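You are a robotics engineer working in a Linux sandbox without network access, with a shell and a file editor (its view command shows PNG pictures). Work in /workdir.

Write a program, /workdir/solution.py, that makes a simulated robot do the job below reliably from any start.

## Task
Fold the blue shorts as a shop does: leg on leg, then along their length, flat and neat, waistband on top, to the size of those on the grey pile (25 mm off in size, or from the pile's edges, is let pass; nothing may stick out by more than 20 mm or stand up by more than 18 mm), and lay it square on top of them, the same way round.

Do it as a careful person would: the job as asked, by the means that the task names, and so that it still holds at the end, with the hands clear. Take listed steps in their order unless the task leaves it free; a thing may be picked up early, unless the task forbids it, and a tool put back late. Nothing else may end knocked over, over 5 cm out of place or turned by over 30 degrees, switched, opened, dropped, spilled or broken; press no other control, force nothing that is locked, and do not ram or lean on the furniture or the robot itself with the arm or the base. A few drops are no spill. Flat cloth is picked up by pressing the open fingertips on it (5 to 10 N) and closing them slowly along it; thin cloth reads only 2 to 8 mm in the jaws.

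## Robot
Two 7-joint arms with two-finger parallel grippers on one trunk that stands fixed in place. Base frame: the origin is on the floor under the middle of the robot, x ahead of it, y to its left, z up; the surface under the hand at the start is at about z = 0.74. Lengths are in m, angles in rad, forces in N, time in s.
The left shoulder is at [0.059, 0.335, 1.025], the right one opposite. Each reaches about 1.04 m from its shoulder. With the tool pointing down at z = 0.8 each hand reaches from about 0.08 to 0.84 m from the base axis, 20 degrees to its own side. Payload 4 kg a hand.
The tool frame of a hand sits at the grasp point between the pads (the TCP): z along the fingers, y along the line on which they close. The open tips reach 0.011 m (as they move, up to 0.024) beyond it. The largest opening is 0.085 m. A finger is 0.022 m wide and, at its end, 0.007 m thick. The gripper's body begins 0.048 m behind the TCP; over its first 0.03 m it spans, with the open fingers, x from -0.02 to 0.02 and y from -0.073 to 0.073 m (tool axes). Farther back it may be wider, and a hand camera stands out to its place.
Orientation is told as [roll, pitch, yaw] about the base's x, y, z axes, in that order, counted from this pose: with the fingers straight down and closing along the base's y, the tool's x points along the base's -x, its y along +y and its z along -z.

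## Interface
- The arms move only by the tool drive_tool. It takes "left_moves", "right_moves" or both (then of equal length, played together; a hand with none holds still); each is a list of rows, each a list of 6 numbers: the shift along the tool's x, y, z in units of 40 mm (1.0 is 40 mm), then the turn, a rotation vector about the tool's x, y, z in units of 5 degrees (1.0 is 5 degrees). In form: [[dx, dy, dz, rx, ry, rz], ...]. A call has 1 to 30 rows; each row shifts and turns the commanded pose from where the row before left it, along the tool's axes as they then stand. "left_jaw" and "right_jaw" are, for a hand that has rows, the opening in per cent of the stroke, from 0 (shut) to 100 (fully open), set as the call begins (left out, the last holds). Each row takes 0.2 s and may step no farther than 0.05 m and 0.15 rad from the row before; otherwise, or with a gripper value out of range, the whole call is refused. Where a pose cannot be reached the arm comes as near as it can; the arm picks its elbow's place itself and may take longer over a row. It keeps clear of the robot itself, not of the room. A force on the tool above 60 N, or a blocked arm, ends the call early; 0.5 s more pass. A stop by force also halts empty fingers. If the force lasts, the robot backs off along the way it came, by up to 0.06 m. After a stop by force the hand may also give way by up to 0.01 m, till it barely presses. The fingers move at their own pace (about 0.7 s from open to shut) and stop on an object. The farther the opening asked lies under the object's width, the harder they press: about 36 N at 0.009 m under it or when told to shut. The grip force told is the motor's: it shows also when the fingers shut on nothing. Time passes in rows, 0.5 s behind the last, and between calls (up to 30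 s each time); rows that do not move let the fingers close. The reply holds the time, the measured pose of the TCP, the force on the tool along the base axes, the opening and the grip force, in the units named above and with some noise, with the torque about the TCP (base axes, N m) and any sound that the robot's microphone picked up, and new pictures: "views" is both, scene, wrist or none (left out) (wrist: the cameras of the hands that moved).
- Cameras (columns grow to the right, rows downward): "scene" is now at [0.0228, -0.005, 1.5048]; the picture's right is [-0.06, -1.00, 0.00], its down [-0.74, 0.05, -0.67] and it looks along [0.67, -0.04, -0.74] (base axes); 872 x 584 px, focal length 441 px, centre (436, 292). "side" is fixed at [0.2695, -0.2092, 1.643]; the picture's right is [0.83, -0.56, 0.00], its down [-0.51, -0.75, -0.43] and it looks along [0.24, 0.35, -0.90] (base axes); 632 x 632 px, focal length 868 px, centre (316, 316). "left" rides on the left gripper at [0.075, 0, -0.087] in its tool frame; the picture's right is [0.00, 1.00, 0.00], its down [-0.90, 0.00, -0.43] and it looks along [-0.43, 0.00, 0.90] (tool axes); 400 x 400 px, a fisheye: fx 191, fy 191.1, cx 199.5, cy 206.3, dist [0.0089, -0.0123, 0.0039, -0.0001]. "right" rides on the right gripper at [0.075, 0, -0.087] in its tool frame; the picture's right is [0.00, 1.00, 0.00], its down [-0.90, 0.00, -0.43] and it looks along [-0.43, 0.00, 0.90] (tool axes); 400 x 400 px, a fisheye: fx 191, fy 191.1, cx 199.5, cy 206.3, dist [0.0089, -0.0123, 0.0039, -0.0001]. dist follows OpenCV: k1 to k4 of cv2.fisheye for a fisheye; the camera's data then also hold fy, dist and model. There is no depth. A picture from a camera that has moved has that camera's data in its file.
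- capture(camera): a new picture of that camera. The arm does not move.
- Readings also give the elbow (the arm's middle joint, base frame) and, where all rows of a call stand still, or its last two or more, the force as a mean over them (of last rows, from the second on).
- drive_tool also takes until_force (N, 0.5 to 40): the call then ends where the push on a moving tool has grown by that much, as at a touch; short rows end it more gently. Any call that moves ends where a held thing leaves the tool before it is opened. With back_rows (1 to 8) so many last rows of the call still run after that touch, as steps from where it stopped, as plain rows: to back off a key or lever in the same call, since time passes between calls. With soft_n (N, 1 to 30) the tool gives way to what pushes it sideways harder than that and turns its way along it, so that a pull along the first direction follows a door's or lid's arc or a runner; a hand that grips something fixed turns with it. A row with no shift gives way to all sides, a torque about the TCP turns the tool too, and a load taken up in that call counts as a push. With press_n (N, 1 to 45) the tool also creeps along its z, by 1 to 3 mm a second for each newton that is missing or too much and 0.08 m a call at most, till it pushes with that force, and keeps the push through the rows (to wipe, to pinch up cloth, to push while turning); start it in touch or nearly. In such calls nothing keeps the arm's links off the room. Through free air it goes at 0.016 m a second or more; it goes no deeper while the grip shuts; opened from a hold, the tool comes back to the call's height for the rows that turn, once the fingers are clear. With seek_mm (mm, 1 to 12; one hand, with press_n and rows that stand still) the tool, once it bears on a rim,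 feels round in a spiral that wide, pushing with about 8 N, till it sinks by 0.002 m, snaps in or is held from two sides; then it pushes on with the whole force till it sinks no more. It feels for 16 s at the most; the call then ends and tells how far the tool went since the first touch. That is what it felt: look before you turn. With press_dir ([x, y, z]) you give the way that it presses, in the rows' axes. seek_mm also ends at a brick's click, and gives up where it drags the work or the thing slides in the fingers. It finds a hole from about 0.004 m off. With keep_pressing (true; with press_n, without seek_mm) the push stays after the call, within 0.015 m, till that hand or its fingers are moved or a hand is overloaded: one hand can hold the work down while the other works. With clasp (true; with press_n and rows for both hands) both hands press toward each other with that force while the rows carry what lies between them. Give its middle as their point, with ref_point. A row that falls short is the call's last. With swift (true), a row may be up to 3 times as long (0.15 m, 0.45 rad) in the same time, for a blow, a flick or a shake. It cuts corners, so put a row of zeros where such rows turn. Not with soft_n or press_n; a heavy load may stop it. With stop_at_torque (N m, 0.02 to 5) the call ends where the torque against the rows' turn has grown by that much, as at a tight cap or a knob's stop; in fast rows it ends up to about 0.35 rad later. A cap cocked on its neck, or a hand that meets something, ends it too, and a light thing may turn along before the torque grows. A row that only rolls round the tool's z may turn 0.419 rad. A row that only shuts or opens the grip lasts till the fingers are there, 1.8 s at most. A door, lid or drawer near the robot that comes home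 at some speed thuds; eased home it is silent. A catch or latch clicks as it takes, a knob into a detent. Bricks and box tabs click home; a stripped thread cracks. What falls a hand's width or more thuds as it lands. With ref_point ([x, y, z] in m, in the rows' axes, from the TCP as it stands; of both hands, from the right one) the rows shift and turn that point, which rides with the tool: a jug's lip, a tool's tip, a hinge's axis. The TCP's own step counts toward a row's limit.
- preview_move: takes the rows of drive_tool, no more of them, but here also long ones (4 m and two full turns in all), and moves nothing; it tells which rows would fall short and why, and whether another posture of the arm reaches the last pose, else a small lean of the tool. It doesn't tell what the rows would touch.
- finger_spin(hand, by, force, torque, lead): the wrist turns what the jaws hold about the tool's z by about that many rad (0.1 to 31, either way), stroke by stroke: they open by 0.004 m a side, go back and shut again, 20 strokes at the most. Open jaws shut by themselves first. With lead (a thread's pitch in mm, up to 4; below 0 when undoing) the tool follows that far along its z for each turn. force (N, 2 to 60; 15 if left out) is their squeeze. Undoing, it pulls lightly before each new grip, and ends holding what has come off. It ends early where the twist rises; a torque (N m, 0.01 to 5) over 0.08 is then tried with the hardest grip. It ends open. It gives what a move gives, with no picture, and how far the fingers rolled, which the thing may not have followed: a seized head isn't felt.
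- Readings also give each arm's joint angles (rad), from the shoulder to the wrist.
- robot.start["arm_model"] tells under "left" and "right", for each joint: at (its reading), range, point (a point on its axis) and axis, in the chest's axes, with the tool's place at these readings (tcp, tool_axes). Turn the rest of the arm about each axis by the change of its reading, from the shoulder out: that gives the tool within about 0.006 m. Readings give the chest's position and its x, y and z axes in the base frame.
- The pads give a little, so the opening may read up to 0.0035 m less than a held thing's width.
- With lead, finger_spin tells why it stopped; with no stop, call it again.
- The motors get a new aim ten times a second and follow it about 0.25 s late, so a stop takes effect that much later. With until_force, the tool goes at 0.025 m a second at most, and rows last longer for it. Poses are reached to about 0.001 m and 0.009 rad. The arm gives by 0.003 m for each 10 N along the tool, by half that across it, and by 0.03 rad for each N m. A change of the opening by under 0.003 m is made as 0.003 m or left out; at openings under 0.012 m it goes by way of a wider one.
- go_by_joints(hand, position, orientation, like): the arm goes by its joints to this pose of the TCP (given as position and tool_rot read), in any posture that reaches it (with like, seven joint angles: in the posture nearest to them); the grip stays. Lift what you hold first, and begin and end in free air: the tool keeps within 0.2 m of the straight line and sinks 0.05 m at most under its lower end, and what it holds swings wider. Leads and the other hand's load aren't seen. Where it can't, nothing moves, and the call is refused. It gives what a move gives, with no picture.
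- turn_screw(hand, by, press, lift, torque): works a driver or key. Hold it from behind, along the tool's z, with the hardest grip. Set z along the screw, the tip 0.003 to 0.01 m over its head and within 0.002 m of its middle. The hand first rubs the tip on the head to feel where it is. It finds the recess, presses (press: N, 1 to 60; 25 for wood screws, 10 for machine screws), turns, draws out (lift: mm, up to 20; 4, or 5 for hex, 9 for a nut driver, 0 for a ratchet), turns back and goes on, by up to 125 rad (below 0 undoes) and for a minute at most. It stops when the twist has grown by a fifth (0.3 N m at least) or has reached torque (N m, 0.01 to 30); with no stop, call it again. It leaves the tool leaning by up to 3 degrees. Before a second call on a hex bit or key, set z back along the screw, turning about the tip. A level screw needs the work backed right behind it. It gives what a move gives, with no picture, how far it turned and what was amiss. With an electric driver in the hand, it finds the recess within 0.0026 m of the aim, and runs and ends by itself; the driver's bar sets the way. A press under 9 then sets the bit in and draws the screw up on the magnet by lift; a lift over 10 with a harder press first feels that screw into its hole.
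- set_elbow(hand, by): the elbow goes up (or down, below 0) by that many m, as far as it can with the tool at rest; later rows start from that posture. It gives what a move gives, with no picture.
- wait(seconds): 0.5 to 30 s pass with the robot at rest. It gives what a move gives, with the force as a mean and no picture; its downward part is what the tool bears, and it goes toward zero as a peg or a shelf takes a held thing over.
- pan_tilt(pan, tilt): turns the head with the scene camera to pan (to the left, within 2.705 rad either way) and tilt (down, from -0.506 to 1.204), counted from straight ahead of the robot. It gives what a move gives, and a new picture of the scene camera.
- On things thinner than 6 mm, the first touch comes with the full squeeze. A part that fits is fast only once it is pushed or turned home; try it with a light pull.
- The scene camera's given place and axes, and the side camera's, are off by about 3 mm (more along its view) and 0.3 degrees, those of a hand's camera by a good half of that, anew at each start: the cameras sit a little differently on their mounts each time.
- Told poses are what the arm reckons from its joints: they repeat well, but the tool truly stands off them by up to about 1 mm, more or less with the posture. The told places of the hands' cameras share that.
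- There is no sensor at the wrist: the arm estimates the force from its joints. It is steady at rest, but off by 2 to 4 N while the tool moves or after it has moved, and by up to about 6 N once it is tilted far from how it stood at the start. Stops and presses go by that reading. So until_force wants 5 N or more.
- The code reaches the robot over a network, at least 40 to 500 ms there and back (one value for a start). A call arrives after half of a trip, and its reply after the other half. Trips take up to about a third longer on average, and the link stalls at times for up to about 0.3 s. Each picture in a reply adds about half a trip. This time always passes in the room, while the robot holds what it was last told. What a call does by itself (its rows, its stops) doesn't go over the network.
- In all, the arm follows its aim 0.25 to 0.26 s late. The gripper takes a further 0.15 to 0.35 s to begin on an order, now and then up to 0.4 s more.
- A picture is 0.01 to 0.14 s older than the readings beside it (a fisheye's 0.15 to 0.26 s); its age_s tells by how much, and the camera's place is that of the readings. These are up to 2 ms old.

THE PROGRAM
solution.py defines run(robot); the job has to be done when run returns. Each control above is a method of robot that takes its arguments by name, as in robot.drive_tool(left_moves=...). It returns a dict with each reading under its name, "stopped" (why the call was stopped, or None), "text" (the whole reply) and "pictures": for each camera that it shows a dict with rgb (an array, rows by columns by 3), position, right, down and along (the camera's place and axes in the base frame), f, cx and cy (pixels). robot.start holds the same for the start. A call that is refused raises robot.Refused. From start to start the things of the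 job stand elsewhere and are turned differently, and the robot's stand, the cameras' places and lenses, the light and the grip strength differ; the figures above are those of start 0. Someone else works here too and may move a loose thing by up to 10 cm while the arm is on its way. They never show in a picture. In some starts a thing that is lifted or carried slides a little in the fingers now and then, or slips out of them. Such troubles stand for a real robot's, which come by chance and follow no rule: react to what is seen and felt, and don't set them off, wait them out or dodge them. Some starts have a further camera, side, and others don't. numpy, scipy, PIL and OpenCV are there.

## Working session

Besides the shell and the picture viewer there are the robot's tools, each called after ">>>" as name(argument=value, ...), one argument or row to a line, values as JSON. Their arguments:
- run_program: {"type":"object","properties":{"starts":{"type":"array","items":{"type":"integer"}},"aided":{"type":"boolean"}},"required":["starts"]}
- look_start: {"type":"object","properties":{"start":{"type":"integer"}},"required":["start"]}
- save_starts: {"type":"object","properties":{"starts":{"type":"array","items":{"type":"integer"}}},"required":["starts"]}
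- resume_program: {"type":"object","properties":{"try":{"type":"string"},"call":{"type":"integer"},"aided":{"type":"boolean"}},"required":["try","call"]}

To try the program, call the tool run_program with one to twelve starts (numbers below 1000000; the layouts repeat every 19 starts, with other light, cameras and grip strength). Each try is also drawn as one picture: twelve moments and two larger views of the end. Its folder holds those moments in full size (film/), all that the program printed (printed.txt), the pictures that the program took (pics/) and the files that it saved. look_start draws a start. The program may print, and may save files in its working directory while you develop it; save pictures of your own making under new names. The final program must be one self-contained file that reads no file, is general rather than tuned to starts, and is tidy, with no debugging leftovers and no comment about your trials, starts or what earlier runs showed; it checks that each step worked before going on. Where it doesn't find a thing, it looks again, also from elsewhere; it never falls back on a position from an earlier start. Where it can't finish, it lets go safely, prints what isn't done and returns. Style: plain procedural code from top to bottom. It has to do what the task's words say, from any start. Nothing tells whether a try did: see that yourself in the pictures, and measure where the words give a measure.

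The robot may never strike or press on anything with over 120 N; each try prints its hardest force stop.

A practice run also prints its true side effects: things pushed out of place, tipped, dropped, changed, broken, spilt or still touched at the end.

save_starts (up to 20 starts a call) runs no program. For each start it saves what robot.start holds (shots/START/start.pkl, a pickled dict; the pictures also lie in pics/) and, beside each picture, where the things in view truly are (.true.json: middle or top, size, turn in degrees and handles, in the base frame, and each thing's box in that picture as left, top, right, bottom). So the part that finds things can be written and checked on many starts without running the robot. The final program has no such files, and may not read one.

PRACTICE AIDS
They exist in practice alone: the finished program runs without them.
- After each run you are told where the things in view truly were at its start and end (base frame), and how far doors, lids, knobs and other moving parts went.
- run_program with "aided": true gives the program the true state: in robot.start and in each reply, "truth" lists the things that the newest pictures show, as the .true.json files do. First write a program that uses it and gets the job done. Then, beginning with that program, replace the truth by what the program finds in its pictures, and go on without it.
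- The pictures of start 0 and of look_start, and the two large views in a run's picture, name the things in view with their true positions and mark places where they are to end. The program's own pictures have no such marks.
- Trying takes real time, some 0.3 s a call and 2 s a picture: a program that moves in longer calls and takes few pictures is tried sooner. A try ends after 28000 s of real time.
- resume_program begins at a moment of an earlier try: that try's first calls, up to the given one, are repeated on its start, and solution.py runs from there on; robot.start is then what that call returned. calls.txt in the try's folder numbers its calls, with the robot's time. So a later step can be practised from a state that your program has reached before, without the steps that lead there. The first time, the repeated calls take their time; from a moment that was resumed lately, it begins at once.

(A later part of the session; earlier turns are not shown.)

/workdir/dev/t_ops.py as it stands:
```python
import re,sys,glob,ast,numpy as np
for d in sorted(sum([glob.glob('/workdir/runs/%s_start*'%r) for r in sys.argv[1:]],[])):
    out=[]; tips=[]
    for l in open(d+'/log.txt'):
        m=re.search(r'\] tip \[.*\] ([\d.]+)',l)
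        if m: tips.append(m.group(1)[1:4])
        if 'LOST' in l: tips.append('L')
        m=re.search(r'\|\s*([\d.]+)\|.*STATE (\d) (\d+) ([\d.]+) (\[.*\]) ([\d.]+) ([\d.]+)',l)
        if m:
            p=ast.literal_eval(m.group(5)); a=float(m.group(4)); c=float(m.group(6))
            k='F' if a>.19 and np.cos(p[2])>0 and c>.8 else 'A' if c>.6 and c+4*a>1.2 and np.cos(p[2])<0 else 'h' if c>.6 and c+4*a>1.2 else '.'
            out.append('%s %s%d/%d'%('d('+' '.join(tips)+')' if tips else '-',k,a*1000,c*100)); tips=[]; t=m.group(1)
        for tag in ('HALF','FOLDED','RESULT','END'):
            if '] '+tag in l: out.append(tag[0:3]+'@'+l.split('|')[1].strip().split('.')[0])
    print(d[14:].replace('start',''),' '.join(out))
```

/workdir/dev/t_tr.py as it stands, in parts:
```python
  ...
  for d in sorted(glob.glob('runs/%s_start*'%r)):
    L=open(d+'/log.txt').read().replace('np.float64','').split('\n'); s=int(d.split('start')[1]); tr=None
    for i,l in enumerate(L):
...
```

```bash
cd /workdir; python3 dev/t_ops.py 033 | cut -c1-300; for d in runs/033_start*; do echo "== $d"; grep -E "LOST|MISS|HALF|\] width|FOLDED|RESULT|BACK|NO |SHAKE|blocked" $d/log.txt | sed 's/np.float64//g; s/; the commanded pose is now the measured one//' | cut -c1-150 | head -16; done
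```

```text
033_100 - .52/39 d(.36 .51) .97/68 d(.58) A169/99 - F228/99 HAL@191 FOL@221 RES@257
033_101 - .48/39 d(.34 .48) .132/51 - A158/94 - F222/99 HAL@170 FOL@200 RES@239
033_103 - .48/32 d(.33 .56) .139/50 - A168/99 - F218/99 - A157/98 - F191/83 - A163/98 - F216/99 - A166/97 - F221/99 HAL@314 FOL@341 RES@394
033_104 - .50/37 d(.33 .57) A169/77 - F203/98 - A158/84 - F221/99 HAL@193 d(L) .115/51 d(.54 .51) A156/80 - F223/99 - A165/96 - F226/99 - A171/99 - F229/98 HAL@430 FOL@457 RES@490
033_105 - .53/40 d(.33 .50) .118/48 - A177/99 - F205/98 - A163/99 - F215/99 HAL@233 FOL@263 FOL@285 FOL@306 FOL@318 d(L L L L) .73/46 d(.47 .57) A178/99 - h158/76 - A152/97 END@504
033_106 - .49/39 d(.35 .56) .91/53 d(.55) .90/54 d(.58) .92/54 d(.57) .91/53 d(.58) .90/55 d(.57) .91/52 d(.58) .90/54 d(.55) .89/56 d(.54 .56) .134/44 - A164/99 END@508
033_107 - .51/40 d(.36 .48) .124/53 - A167/99 - F224/99 HAL@180 FOL@234 RES@295
033_108 - .48/37 d(.30 .57) A111/76 - F212/99 - A162/99 - F215/99 HAL@205 FOL@234 RES@271
033_110 - .48/33 d(.35 .59) .95/50 d(.57) .78/55 d(.58) .92/60 d(.59) A176/99 - F223/99 HAL@263 FOL@291 RES@332
033_112 - .48/36 d(.33 .58) A177/99 - F215/99 HAL@154 FOL@192 RES@231
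033_96 - .49/40 d(.36 .55) A167/99 - F222/99 HAL@135 d(L) .107/51 d(.43 .58) A172/99 - F224/99 HAL@267 FOL@296 RES@331
033_99 - .48/41 d(.29 .32 .44 .45) .137/50 - A156/91 - F209/99 - A152/66 - A178/99 - F224/99 HAL@278 FOL@318 RES@351
== runs/033_start100
[27| 70.5| 920] SHAKE
[81|191.5|1771] HALF [0.406, 0.069, 0.014] 0.922 0.117 [[-0.01, -0.307], [0.467, 0.001]]
[81|191.5|1771] width 0.302 -0.025
[94|221.0|2000] FOLDED [0.821, -0.086, -0.019] 0.878 0.07 [0.273, 0.307]
[110|257.6|2335] RESULT [0.009, 0.002] 0.016 0.914 0.07 [[0.012, 0.014], [0.001, -0.004]]
== runs/033_start101
[68|170.2|1543] HALF [0.408, 0.072, 0.011] 0.987 0.11 [[-0.008, -0.297], [0.467, 0.002]]
[68|170.2|1543] width 0.289 -0.04
[81|200.9|1758] FOLDED [0.835, -0.07, 0.006] 0.78 0.068 [0.275, 0.304]
[97|239.7|2120] RESULT [-0.004, -0.005] 0.014 0.891 0.069 [[0.001, 0.005], [-0.012, -0.008]]
== runs/033_start103
[27| 65.1| 793] SHAKE
[145|314.0|2404] HALF [0.406, 0.149, 0.042] 0.968 0.114 [[-0.006, -0.3], [0.466, 0.002]]
[145|314.0|2404] width 0.296 -0.025
[158|341.7|2566] FOLDED [0.824, 0.017, 0.04] 0.805 0.07 [0.275, 0.308]
[176|394.2|2804] RESULT [0.005, -0.004] -0.001 0.91 0.071 [[0.009, 0.001], [0.001, -0.005]]
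== runs/033_start104
[82|193.5|1661] HALF [0.398, 0.324, -0.008] 0.964 0.115 [[-0.011, -0.296], [0.479, 0.01]]
[82|193.5|1661] width 0.277 -0.103
[82|193.5|1661] LOST fold_length Spoiled('the side seam has flopped over')
[187|430.6|3006] HALF [0.415, 0.312, -0.05] 0.847 0.118 [[-0.022, -0.307], [0.466, 0.001]]
[187|430.6|3006] width 0.306 -0.014
[200|457.6|3166] FOLDED [0.801, 0.146, -0.101] 0.897 0.072 [0.275, 0.306]
[216|490.6|3367] RESULT [0.003, 0.002] 0.037 0.964 0.073 [[0.003, 0.013], [-0.002, -0.002]]
== runs/033_start105
[27| 67.3| 838] SHAKE
[98|233.4|1944] HALF [0.522, 0.117, 0.033] 0.93 0.118 [[-0.007, -0.298], [0.469, 0.004]]
[98|233.4|1944] width 0.296 -0.03
[111|263.0|2189] FOLDED [0.935, -0.016, -0.061] 0.781 0.069 [0.271, 0.308]
[116|276.0|2210] NO SWEEP POSE {'left': array([0.80682562, 0.10217517, 0.74      ]), 'right': array([ 0.79381282, -0.110672  ,  0.74      ])} -0.061 0
[116|276.0|2210] LOST lay_on_pile Lost('out of reach')
[122|285.4|2221] FOLDED [0.936, -0.015, -0.068] 0.799 0.07 [0.271, 0.309]
[127|296.4|2234] NO SWEEP POSE {'left': array([0.80806684, 0.10372044, 0.74      ]), 'right': array([ 0.79358324, -0.11009598,  0.74      ])} -0.068 0
[127|296.4|2234] LOST lay_on_pile Lost('out of reach')
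[133|306.4|2246] FOLDED [0.935, -0.014, -0.063] 0.793 0.069 [0.271, 0.309]
[134|308.6|2249] NO SWEEP POSE {'left': array([0.80621569, 0.10402042, 0.74      ]), 'right': array([ 0.79276898, -0.11006639,  0.74      ])} -0.063 0
[134|308.6|2249] LOST lay_on_pile Lost('out of reach')
[140|318.8|2261] FOLDED [0.935, -0.016, -0.066] 0.791 0.07 [0.271, 0.309]
[141|321.0|2264] NO SWEEP POSE {'left': array([0.80744709, 0.10229908, 0.74      ]), 'right': array([ 0.79340808, -0.11039962,  0.74      ])} -0.066 0
[141|321.0|2264] LOST lay_on_pile Lost('out of reach')
[152|344.9|2295] BACK [0.004, 0.005] 0.044 0.328 0.035 [0.211, 0.263]
== runs/033_start106
[218|499.3|3599] LOST spread Hopeless('the shorts would not lie flat')
== runs/033_start107
[68|180.2|1653] HALF [0.413, 0.065, 0.012] 0.969 0.11 [[-0.005, -0.298], [0.474, 0.002]]
[68|180.2|1653] width 0.292 -0.029
[82|234.5|1942] FOLDED [0.842, -0.083, -0.003] 0.817 0.07 [0.276, 0.306]
[103|295.4|2314] RESULT [0.002, -0.002] 0.007 0.869 0.068 [[0.005, 0.01], [-0.008, -0.009]]
[114|331.7|2392] BACK [-0.002, -0.008] 0.004 0.869 0.068 [0.266, 0.297]
== runs/033_start108
[27| 62.0| 815] SHAKE
[87|205.0|1751] HALF [0.385, 0.326, 0.044] 0.839 0.114 [[-0.007, -0.312], [0.471, 0.0]]
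[87|205.0|1751] width 0.313 -0.012
[100|234.5|1999] FOLDED [0.833, 0.183, 0.049] 0.797 0.07 [0.272, 0.311]
[116|271.1|2304] RESULT [0.019, 0.011] 0.081 0.753 0.068 [[0.015, 0.012], [0.008, 0.01]]
== runs/033_start110
[113|263.8|2230] HALF [0.399, 0.084, 0.029] 0.992 0.112 [[-0.009, -0.303], [0.466, 0.001]]
[113|263.8|2230] width 0.299 -0.021
[126|291.4|2394] FOLDED [0.818, -0.051, 0.003] 0.89 0.071 [0.276, 0.306]
[143|332.1|2630] RESULT [0.003, -0.005] 0.032 0.933 0.07 [[0.005, 0.007], [-0.005, -0.013]]
== runs/033_start112
[58|154.7|1376] HALF [0.373, 0.301, -0.016] 0.81 0.123 [[-0.005, -0.294], [0.48, 0.012]]
[58|154.7|1376] width 0.319 0.05
[72|192.2|1602] FOLDED [0.791, 0.159, 0.013] 0.817 0.072 [0.27, 0.321]
[88|231.4|1927] RESULT [-0.002, 0.005] 0.06 0.755 0.073 [[0.0, -0.003], [-0.012, 0.007]]
== runs/033_start96
[56|135.6|1289] HALF [0.406, 0.075, 0.041] 0.959 0.107 [[-0.004, -0.291], [0.485, 0.006]]
[56|135.6|1289] width 0.276 -0.069
[56|135.6|1289] LOST fold_length Spoiled('the side seam has flopped over')
[112|267.9|2122] HALF [0.409, 0.084, 0.004] 0.971 0.113 [[-0.015, -0.3], [0.469, 0.002]]
[112|267.9|2122] width 0.299 -0.022
[125|296.2|2297] FOLDED [0.827, -0.056, -0.022] 0.834 0.069 [0.273, 0.303]
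[141|331.3|2545] RESULT [0.007, -0.01] -0.017 0.903 0.069 [[0.01, 0.001], [0.004, -0.016]]
== runs/033_start99
[97|208.6|2033] SHAKE
[131|278.8|2495] HALF [0.41, 0.08, -0.024] 0.957 0.112 [[-0.004, -0.297], [0.474, 0.001]]
[131|278.8|2495] width 0.296 -0.018
[145|318.8|2696] FOLDED [0.828, -0.078, -0.042] 0.824 0.071 [0.276, 0.311]
[161|351.8|2900] RESULT [0.0, 0.007] 0.074 0.898 0.07 [[-0.001, 0.018], [-0.011, 0.007]]
```

```bash
cd /workdir; for s in 96 99 100 101 103 104 107 108 110 112; do n=$(grep -E "\] RESULT" runs/033_start$s/log.txt | tail -1 | sed 's/^\[\([0-9]*\).*/\1/'); a="$a 033_$s:$n:r:t"; done; Z=0.79 PX=400 COLS=4 HALF=0.22 python3 dev/pick.py $a
```

```text
(no output)
```

View /workdir/dev/v.png

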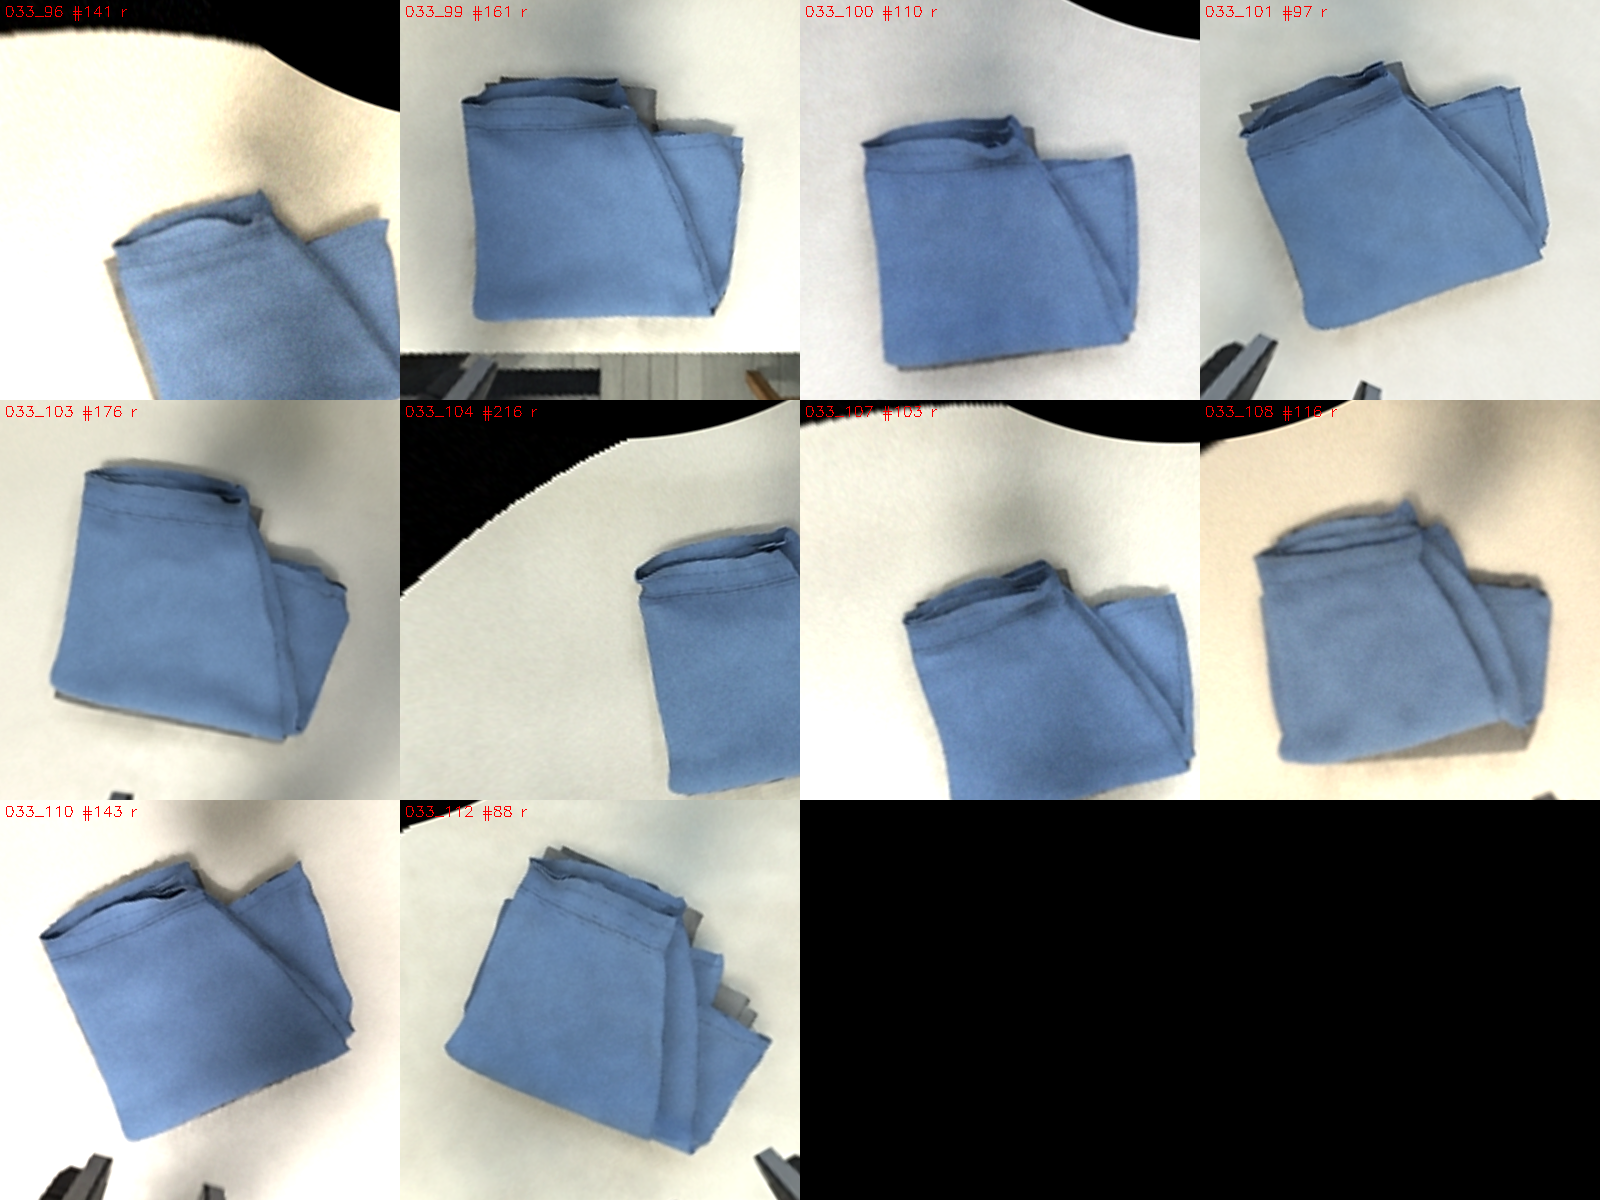

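```bash
cd /workdir; PX=400 COLS=4 HALF=0.28 python3 dev/pick.py 033_108:87:s:t 033_112:58:s:t 033_104:82:s:t 033_104:187:s:t 033_96:56:s:t 033_100:81:s:t 033_105:98:s:t 033_99:131:s:t 033_108:100:l:t 033_112:72:l:t 033_103:145:s:t 033_107:68:s:t
```

```text
(no output)
```

View /workdir/dev/v.png

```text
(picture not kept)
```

```bash
cd /workdir; for s in 108 112; do n=$(grep -n "\] HALF" runs/033_start$s/log.txt | tail -1 | cut -d: -f1); sed -n "$((n-22)),$((n))p" runs/033_start$s/log.txt | sed 's/np.float64//g' | grep -E "TRUTH|pinch|hem|drive 2[0-9]|press_n=7 left|STATE|HALF|!" | cut -c1-250 | uniq; echo; done; sed -n '/\] GOAL/,$p' runs/033_start108/log.txt | sed 's/np.float64//g' | grep -vE "PIC" | cut -c1-260 | head -24
```

```text
[77|182.2|1627]    TRUTH 0.768 0.92 [[0.853, 0.64, 0.754], [0.871, 0.095, 0.756], [0.409, 0.144, 0.75], [0.396, 0.508, 0.748]] [0.412, 0.331, 0.748] [[0.853, 0.64, 0.754], [0.39, 0.508, 0.753], [0.409, 0.144, 0.75], [0.873, 0.082, 0.748]]
[77|182.2|1627] STATE 0 2 0.215 [0.39, 0.334, 0.061] 0.998 0.412
[78|182.2|1628]    TRUTH 0.768 0.92 [[0.853, 0.64, 0.754], [0.871, 0.095, 0.756], [0.409, 0.144, 0.75], [0.396, 0.508, 0.748]] [0.412, 0.331, 0.748] [[0.853, 0.64, 0.754], [0.39, 0.508, 0.753], [0.409, 0.144, 0.75], [0.873, 0.082, 0.748]]
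[79|188.1|1635]    TRUTH 0.768 0.92 [[0.853, 0.64, 0.754], [0.871, 0.095, 0.756], [0.409, 0.144, 0.75], [0.396, 0.508, 0.748]] [0.412, 0.331, 0.748] [[0.853, 0.64, 0.754], [0.39, 0.508, 0.753], [0.409, 0.144, 0.75], [0.873, 0.082, 0.748]]
[79|188.1|1635] pinch ('left', [0.844, 0.649], [0.847, 0.647]) ('right', [0.389, 0.51], [0.398, 0.515])
[82|193.1|1662]   drive 1 press_n=7 left_ja=0 right_j=0  ('l', [0.841, 0.644, 0.767, 0.739, -0.319, -0.412], [-2.9, -1.2, 6.8], 0.0028, [-0.8, -1.3, 1.0]) ('r', [0.403, 0.513, 0.767, 0.495, 0.642, 0.916], [4.2, -3.5, 7.5], 0.0028, [1.2, -0.3, -1.0])
[82|193.1|1662] hem -0.3 0.018 [0.845, 0.065, 0.78, 0.426, -0.146, 0.534]
[83|199.0|1711]   drive 26   ('l', [0.845, 0.065, 0.78, 0.426, -0.146, 0.534], [-1.6, -0.1, 1.1], 0.0028, [0.2, -0.7, -1.1]) ('r', [0.412, 0.148, 0.778, -0.036, 0.599, -0.794], [2.8, -2.9, 1.7], 0.0024, [0.3, -0.7, -1.6])
[87|205.0|1751]    TRUTH 0.786 0.5 [[0.839, 0.024, 0.751], [0.87, 0.094, 0.752], [0.408, 0.146, 0.745], [0.387, 0.151, 0.759]] [0.407, 0.323, 0.752] [[0.402, 0.326, 0.752], [0.39, 0.143, 0.757], [0.846, 0.019, 0.742], [0.858, 0.323, 0.743]]
[87|205.0|1751] HALF [0.385, 0.326, 0.044] 0.839 0.114 [[-0.007, -0.312], [0.471, 0.0]]

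[48|129.4|1251]    TRUTH 0.768 0.91 [[0.83, 0.62, 0.753], [0.856, 0.049, 0.753], [0.387, 0.126, 0.754], [0.378, 0.488, 0.749]] [0.385, 0.306, 0.747] [[0.837, 0.613, 0.744], [0.376, 0.491, 0.742], [0.388, 0.123, 0.744], [0.856, 0.049, 0.753]]
[48|129.4|1251] STATE 0 1 0.215 [0.382, 0.312, 0.028] 0.996 0.332
[49|129.4|1253]    TRUTH 0.768 0.91 [[0.83, 0.62, 0.753], [0.856, 0.049, 0.753], [0.387, 0.126, 0.754], [0.378, 0.488, 0.749]] [0.385, 0.306, 0.747] [[0.837, 0.613, 0.744], [0.376, 0.491, 0.742], [0.388, 0.123, 0.744], [0.856, 0.049, 0.753]]
[50|135.6|1259]    TRUTH 0.768 0.91 [[0.83, 0.62, 0.753], [0.856, 0.049, 0.753], [0.387, 0.126, 0.754], [0.378, 0.488, 0.749]] [0.385, 0.306, 0.747] [[0.837, 0.613, 0.744], [0.376, 0.491, 0.742], [0.388, 0.123, 0.744], [0.856, 0.049, 0.753]]
[50|135.6|1259] pinch ('left', [0.833, 0.614], [0.835, 0.617]) ('right', [0.382, 0.487], [0.38, 0.494])
[53|141.7|1290]   drive 1 press_n=7 left_ja=0 right_j=0  ('l', [0.83, 0.616, 0.768, 0.618, -0.294, -0.448], [-2.2, -0.1, 8.7], 0.0023, [-0.8, -1.0, 1.0]) ('r', [0.389, 0.493, 0.768, 0.483, 0.547, 0.845], [0.6, -2.4, 6.6], 0.0029, [1.2, -0.5, -1.0])
[53|141.7|1290] hem -0.3 0.018 [0.826, 0.029, 0.78, 0.418, -0.167, 0.505]
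[54|147.7|1340]   drive 25   ('l', [0.826, 0.029, 0.78, 0.418, -0.167, 0.505], [-0.8, 2.0, 3.8], 0.002, [0.3, -0.3, -1.1]) ('r', [0.395, 0.123, 0.778, -0.017, 0.6, -0.788], [1.7, -1.7, 3.2], 0.0029, [0.2, -0.7, -1.8])
[58|154.7|1376]    TRUTH 0.769 0.53 [[0.829, -0.001, 0.76], [0.856, 0.046, 0.751], [0.382, 0.125, 0.75], [0.37, 0.119, 0.762]] [0.374, 0.296, 0.754] [[0.378, 0.3, 0.746], [0.369, 0.115, 0.755], [0.829, -0.001, 0.76], [0.83, 0.3, 0.748]]
[58|154.7|1376] HALF [0.373, 0.301, -0.016] 0.81 0.123 [[-0.005, -0.294], [0.48, 0.012]]

[101|237.6|2004] GOAL [0.652, -0.09, 0.098] 0.19
[102|240.6|2009]    TRUTH 0.788 0.31 [[0.862, 0.023, 0.75], [0.894, 0.092, 0.75], [0.939, 0.163, 0.761], [0.974, 0.183, 0.76]] [0.934, 0.341, 0.766] [[0.94, 0.341, 0.762], [0.711, 0.333, 0.759], [0.717, 0.054, 0.787], [0.87, 0.019, 0.742]]
[102|240.6|2009]   drive 9 views=wrist left_ja=71 right_j=71 swift=True  ('l', [0.711, 0.306, 0.853, 0.186, -0.595, -1.578], [-1.4, -1.0, -1.0], 0.0604, [-0.7, -1.5, 1.3]) ('r', [0.721, 0.069, 0.885, 0.22, 0.162, 1.637], [2.2, -1.3, -0.5], 0.0604, [0.3, -1.1, 
[103|242.2|2017]   drive 3   ('l', [0.723, 0.307, 0.77, 0.186, -0.595, -1.578], [-1.0, -1.2, 1.2], 0.0604, [-0.7, -1.4, 1.3]) ('r', [0.729, 0.069, 0.804, 0.269, 0.165, 1.641], [0.8, -0.9, 1.2], 0.0604, [0.3, -1.0, 0.7])
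[104|243.2|2026]   drive 2 press_n=6  ('l', [0.724, 0.31, 0.768, 0.186, -0.583, -1.567], [-2.3, 0.5, 5.9], 0.0608, [-0.7, -1.4, 1.3]) ('r', [0.73, 0.069, 0.802, 0.266, 0.169, 1.641], [1.1, -0.6, 2.4], 0.0604, [0.3, -1.0, 0.7])
[105|244.4|2039]   drive 3 press_n=6 left_ja=53 right_j=53  ('l', [0.726, 0.308, 0.77, 0.226, -0.599, -1.597], [-4.1, 0.3, 4.1], 0.0456, [-0.7, -1.4, 1.4]) ('r', [0.734, 0.069, 0.802, 0.276, 0.17, 1.642], [1.7, 0.7, 1.7], 0.0456, [0.3, -1.0, 0.7])
[106|246.1|2062]   drive 3 press_n=6 left_ja=35 right_j=35  ('l', [0.729, 0.308, 0.771, 0.317, -0.599, -1.621], [-5.0, -0.4, 5.7], 0.0284, [-0.7, -1.4, 1.3]) ('r', [0.737, 0.069, 0.801, 0.308, 0.162, 1.647], [0.3, 0.4, 3.3], 0.0304, [0.3, -1.0, 0.7])
[107|247.8|2086]   drive 3 press_n=6 left_ja=18 right_j=18  ('l', [0.731, 0.31, 0.769, 0.42, -0.604, -1.67], [-3.4, -2.3, 5.1], 0.0152, [-0.8, -1.4, 1.3]) ('r', [0.74, 0.069, 0.799, 0.442, 0.174, 1.652], [0.7, -0.5, 3.7], 0.014, [0.2, -0.9, 0.5])
[108|249.5|2108]   drive 3 press_n=6 left_ja=0 right_j=0  ('l', [0.734, 0.311, 0.77, 0.433, -0.596, -1.667], [-1.6, -1.3, 6.9], 0.0092, [-0.8, -1.4, 1.3]) ('r', [0.74, 0.069, 0.799, 0.444, 0.18, 1.648], [2.4, -1.5, 3.7], 0.0064, [0.2, -0.9, 0.5])
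[108|249.5|2108] edge -0.136 {'left': (-0.12421495156791132), 'right': (-0.1269426817267111)} {'left': (0.11800907323495419), 'right': (-0.10635920895541426)}
[109|252.9|2156]   drive 10   ('l', [0.835, 0.315, 1.07, 0.519, -0.552, -1.681], [-0.8, -2.7, -1.2], 0.0084, [-0.5, -1.5, 1.5]) ('r', [0.835, 0.074, 1.067, 0.834, 0.21, 1.688], [4.3, -1.0, -0.6], 0.0044, [0.3, -0.9, 0.7])
[110|255.6|2184]   drive 9   ('l', [0.823, 0.06, 1.07, 0.447, -0.629, -1.626], [-0.3, -0.8, -3.7], 0.0084, [-0.1, -1.4, 1.1]) ('r', [0.842, -0.182, 1.069, 0.577, 0.217, 1.716], [3.7, -0.4, -0.9], 0.0044, [-0.1, -1.2, 1.2])
[111|261.4|2265]   drive 13   ('l', [0.525, 0.03, 0.809, 0.84, -0.599, -1.769], [0.1, -1.5, -0.4], 0.008, [-0.2, -1.1, -0.8]) ('r', [0.547, -0.211, 0.812, 0.724, 0.237, 1.728], [5.9, 0.3, 1.2], 0.004, [-0.5, -1.1, -0.5])
[112|262.8|2281]   drive 1 left_ja=35 right_j=35  ('l', [0.525, 0.03, 0.809, 0.84, -0.599, -1.769], [-0.3, -2.5, 0.0], 0.03, [-0.2, -1.1, -0.8]) ('r', [0.547, -0.211, 0.812, 0.724, 0.237, 1.728], [5.2, 0.2, 1.0], 0.03, [-0.5, -1.1, -0.5])
[113|265.4|2296]   drive 6   ('l', [0.451, 0.042, 0.885, 0.6, -0.42, -1.769], [-1.3, -1.2, -1.0], 0.03, [-0.2, -1.4, -0.6]) ('r', [0.475, -0.223, 0.894, 0.55, 0.19, 1.728], [2.7, -1.4, -0.3], 0.03, [-0.7, -1.2, -0.2])
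[114|268.8|2300]   drive 10 swift=True  ('l', [0.38, 0.57, 1.08, 0.0, 0.0, 0.0], [-1.2, 0.1, -0.7], 0.03, [-1.4, -1.8, -0.2]) ('r', [0.38, -0.57, 1.08, 0.0, 0.0, 0.0], [-0.3, 1.2, 0.3], 0.03, [-1.5, -1.4, 0.1])
[115|268.8|2301]    TRUTH 0.81 0.3 [[0.698, -0.238, 0.783], [0.774, -0.109, 0.775], [0.765, -0.094, 0.807], [0.797, -0.073, 0.786]] [0.739, 0.082, 0.796] [[0.743, 0.083, 0.79], [0.515, 0.051, 0.794], [0.557, -0.227, 0.781], [0.706, -0.237, 0.774]]
[116|271.1|2304]    TRUTH 0.81 0.3 [[0.698, -0.238, 0.783], [0.774, -0.109, 0.775], [0.765, -0.094, 0.807], [0.797, -0.073, 0.786]] [0.739, 0.082, 0.796] [[0.743, 0.083, 0.79], [0.515, 0.051, 0.794], [0.557, -0.227, 0.781], [0.706, -0.237, 0.774]]
[116|271.1|2304]   drive 7 views=wrist swift=True  ('r', [0.583, -0.119, 1.07, -0.0, -0.0, 0.392], [0.3, -1.5, 0.6], 0.03, [0.0, -1.1, -0.4])
[116|271.1|2304] RESULT [0.019, 0.011] 0.081 0.753 0.068 [[0.015, 0.012], [0.008, 0.01]]
[117|273.3|2306]   drive 6 swift=True  ('r', [0.38, -0.57, 1.08, 0.0, 0.0, 0.0], [1.0, -0.6, -0.6], 0.03, [-1.4, -1.2, 0.2])
[117|273.3|2306] SIDE [0.54, 0.285, 0.953, 0.142, -1.443, 0.098] [0.546, 0.225, 0.838, 0.142, -1.443, 0.098] [0.461, 0.217, 0.838, 0.142, -1.443, 0.098]
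[118|275.9|2309]    TRUTH 0.81 0.3 [[0.698, -0.238, 0.783], [0.774, -0.109, 0.775], [0.765, -0.094, 0.807], [0.797, -0.073, 0.786]] [0.739, 0.082, 0.796] [[0.743, 0.083, 0.79], [0.515, 0.051, 0.794], [0.557, -0.227, 0.781], [0.706, -0.237, 0.774]]
[118|275.9|2309]   drive 10 views=wrist left_ja=100 swift=True  ('l', [0.546, 0.225, 0.838, 0.142, -1.443, 0.098], [-2.7, -3.7, -0.7], 0.0848, [-1.1, -1.6, -0.1])
```

```bash
cd /workdir; for s in 106 110 100; do grep -B1 "\] STATE" runs/033_start$s/log.txt | sed 's/np.float64//g' | grep -E "TRUTH|STATE" | cut -c1-175 | sed 's/\] \[\[.*//' | head -14; done; a=""; for s in 106 110; do for n in $(grep "\] STATE 1" runs/033_start$s/log.txt | sed 's/^\[\([0-9]*\).*/\1/' | head -4); do a="$a 033_$s:$n:s:t"; done; done; PX=400 COLS=4 HALF=0.36 python3 dev/pick.py $a 033_100:$(grep "\] STATE 1" runs/033_start100/log.txt | sed 's/^\[\([0-9]*\).*/\1/' | head -1):s:t 030_67:35:s:t 030_69:$(grep "\] STATE 1" runs/030_start69/log.txt | sed 's/^\[\([0-9]*\).*/\1/' | head -1):s:t 030_64:$(grep "\] STATE 1" runs/030_start64/log.txt | sed 's/^\[\([0-9]*\).*/\1/' | head -1):s:t
```

```text
[6| 20.4|  38]    TRUTH 0.829 0.2 [[0.484, -0.112, 0.748], [0.47, -0.229, 0.741], [0.628, -0.199, 0.742], [0.529, -0.081, 0.745]] [0.634, -0.093, 0.742
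[6| 20.4|  38] STATE 0 0 0.049 [0.432, -0.231, -0.343] 0.397 0.392
[35| 83.1|1048]    TRUTH 0.803 0.38 [[0.393, 0.41, 0.754], [0.381, -0.205, 0.744], [0.596, -0.123, 0.742], [0.589, 0.015, 0.803]] [0.477, -0.05, 0.759
[35| 83.1|1048] STATE 1 0 0.091 [0.714, 0.051, 3.054] 0.537 0.535
[54|129.4|1357]    TRUTH 0.803 0.37 [[0.389, 0.398, 0.754], [0.38, -0.2, 0.751], [0.592, -0.134, 0.742], [0.622, 0.013, 0.803]] [0.507, -0.052, 0.77
[54|129.4|1357] STATE 1 0 0.09 [0.723, 0.033, 3.01] 0.548 0.516
[73|168.6|1622]    TRUTH 0.802 0.37 [[0.394, 0.396, 0.75], [0.379, -0.192, 0.755], [0.587, -0.151, 0.741], [0.648, 0.019, 0.802]] [0.52, -0.056, 0.771
[73|168.6|1622] STATE 1 0 0.092 [0.727, 0.027, 2.995] 0.54 0.511
[92|212.6|1944]    TRUTH 0.8 0.38 [[0.377, 0.397, 0.751], [0.371, -0.189, 0.746], [0.561, -0.153, 0.741], [0.652, 0.035, 0.798]] [0.521, -0.051, 0.77
[92|212.6|1944] STATE 1 0 0.091 [0.716, 0.025, 2.971] 0.539 0.5
[111|257.2|2283]    TRUTH 0.791 0.38 [[0.382, 0.39, 0.747], [0.376, -0.189, 0.745], [0.548, -0.163, 0.742], [0.679, 0.037, 0.786]] [0.536, -0.057, 0.77
[111|257.2|2283] STATE 1 0 0.09 [0.716, 0.014, 2.922] 0.552 0.503
[130|301.4|2546]    TRUTH 0.803 0.38 [[0.38, 0.394, 0.747], [0.375, -0.187, 0.742], [0.568, -0.158, 0.741], [0.652, 0.034, 0.802]] [0.519, -0.053, 0.771
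[130|301.4|2546] STATE 1 0 0.091 [0.723, 0.024, 2.966] 0.526 0.499
[6| 17.2|  32]    TRUTH 0.829 0.2 [[0.476, 0.079, 0.748], [0.423, -0.026, 0.741], [0.581, -0.052, 0.742], [0.529, 0.093, 0.745]] [0.624, 0.045, 0.742
[6| 17.2|  32] STATE 0 0 0.048 [0.395, -0.009, -0.555] 0.331 0.425
[35| 80.0|1007]    TRUTH 0.784 0.4 [[0.368, 0.4, 0.753], [0.349, -0.206, 0.751], [0.663, -0.129, 0.741], [0.576, -0.009, 0.775]] [0.507, -0.068, 0.742
[35| 80.0|1007] STATE 1 0 0.095 [0.686, 0.039, 3.034] 0.508 0.381
[54|127.0|1301]    TRUTH 0.796 0.34 [[0.31, 0.372, 0.749], [0.352, -0.204, 0.751], [0.478, -0.156, 0.741], [0.633, 0.063, 0.752]] [0.491, -0.062, 0.762
[54|127.0|1301] STATE 1 0 0.078 [0.628, 0.051, 3.103] 0.553 0.512
[73|168.9|1585]    TRUTH 0.796 0.39 [[0.376, 0.365, 0.751], [0.322, -0.186, 0.754], [0.366, -0.123, 0.75], [0.67, 0.053, 0.755]] [0.53, -0.072, 0.762
[73|168.9|1585] STATE 1 0 0.092 [0.56, -0.063, 2.407] 0.609 0.522
[92|219.2|1966]    TRUTH 0.777 0.74 [[0.349, -0.206, 0.747], [0.318, 0.394, 0.775], [0.776, 0.276, 0.747], [0.781, -0.091, 0.754]] [0.791, 0.099, 0.742
[92|219.2|1966] STATE 1 0 0.176 [0.785, 0.1, 3.138] 0.999 0.31
[103|243.2|2129]    TRUTH 0.768 0.93 [[0.853, -0.199, 0.748], [0.86, 0.406, 0.75], [0.403, 0.256, 0.748], [0.407, -0.083, 0.747]] [0.389, 0.091, 0.742
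[103|243.2|2129] STATE 0 1 0.223 [0.388, 0.093, 0.024] 0.99 0.399
[6| 19.2|  38]    TRUTH 0.829 0.2 [[0.554, -0.184, 0.748], [0.57, -0.3, 0.741], [0.715, -0.233, 0.742], [0.59, -0.142, 0.745]] [0.696, -0.129, 0.742
[6| 19.2|  38] STATE 0 0 0.052 [0.534, -0.313, -0.076] 0.399 0.391
[40| 95.0|1189]    TRUTH 0.782 0.41 [[0.594, -0.003, 0.757], [0.433, -0.23, 0.753], [0.658, 0.184, 0.748], [0.389, 0.404, 0.769]] [0.508, 0.306, 0.742
[40| 95.0|1189] STATE 1 0 0.097 [0.619, 0.034, 2.896] 0.683 0.517
[60|140.3|1463]    TRUTH 0.772 0.71 [[0.392, -0.224, 0.747], [0.364, 0.419, 0.748], [0.756, 0.3, 0.757], [0.805, -0.059, 0.75]] [0.789, 0.121, 0.746
[60|140.3|1463] STATE 1 0 0.169 [0.79, 0.128, 3.238] 0.999 0.334
[71|166.2|1624]    TRUTH 0.768 0.95 [[0.876, -0.215, 0.753], [0.872, 0.384, 0.75], [0.409, 0.244, 0.752], [0.412, -0.099, 0.754]] [0.397, 0.07, 0.741
[71|166.2|1624] STATE 0 1 0.228 [0.396, 0.077, 0.011] 0.991 0.382
```

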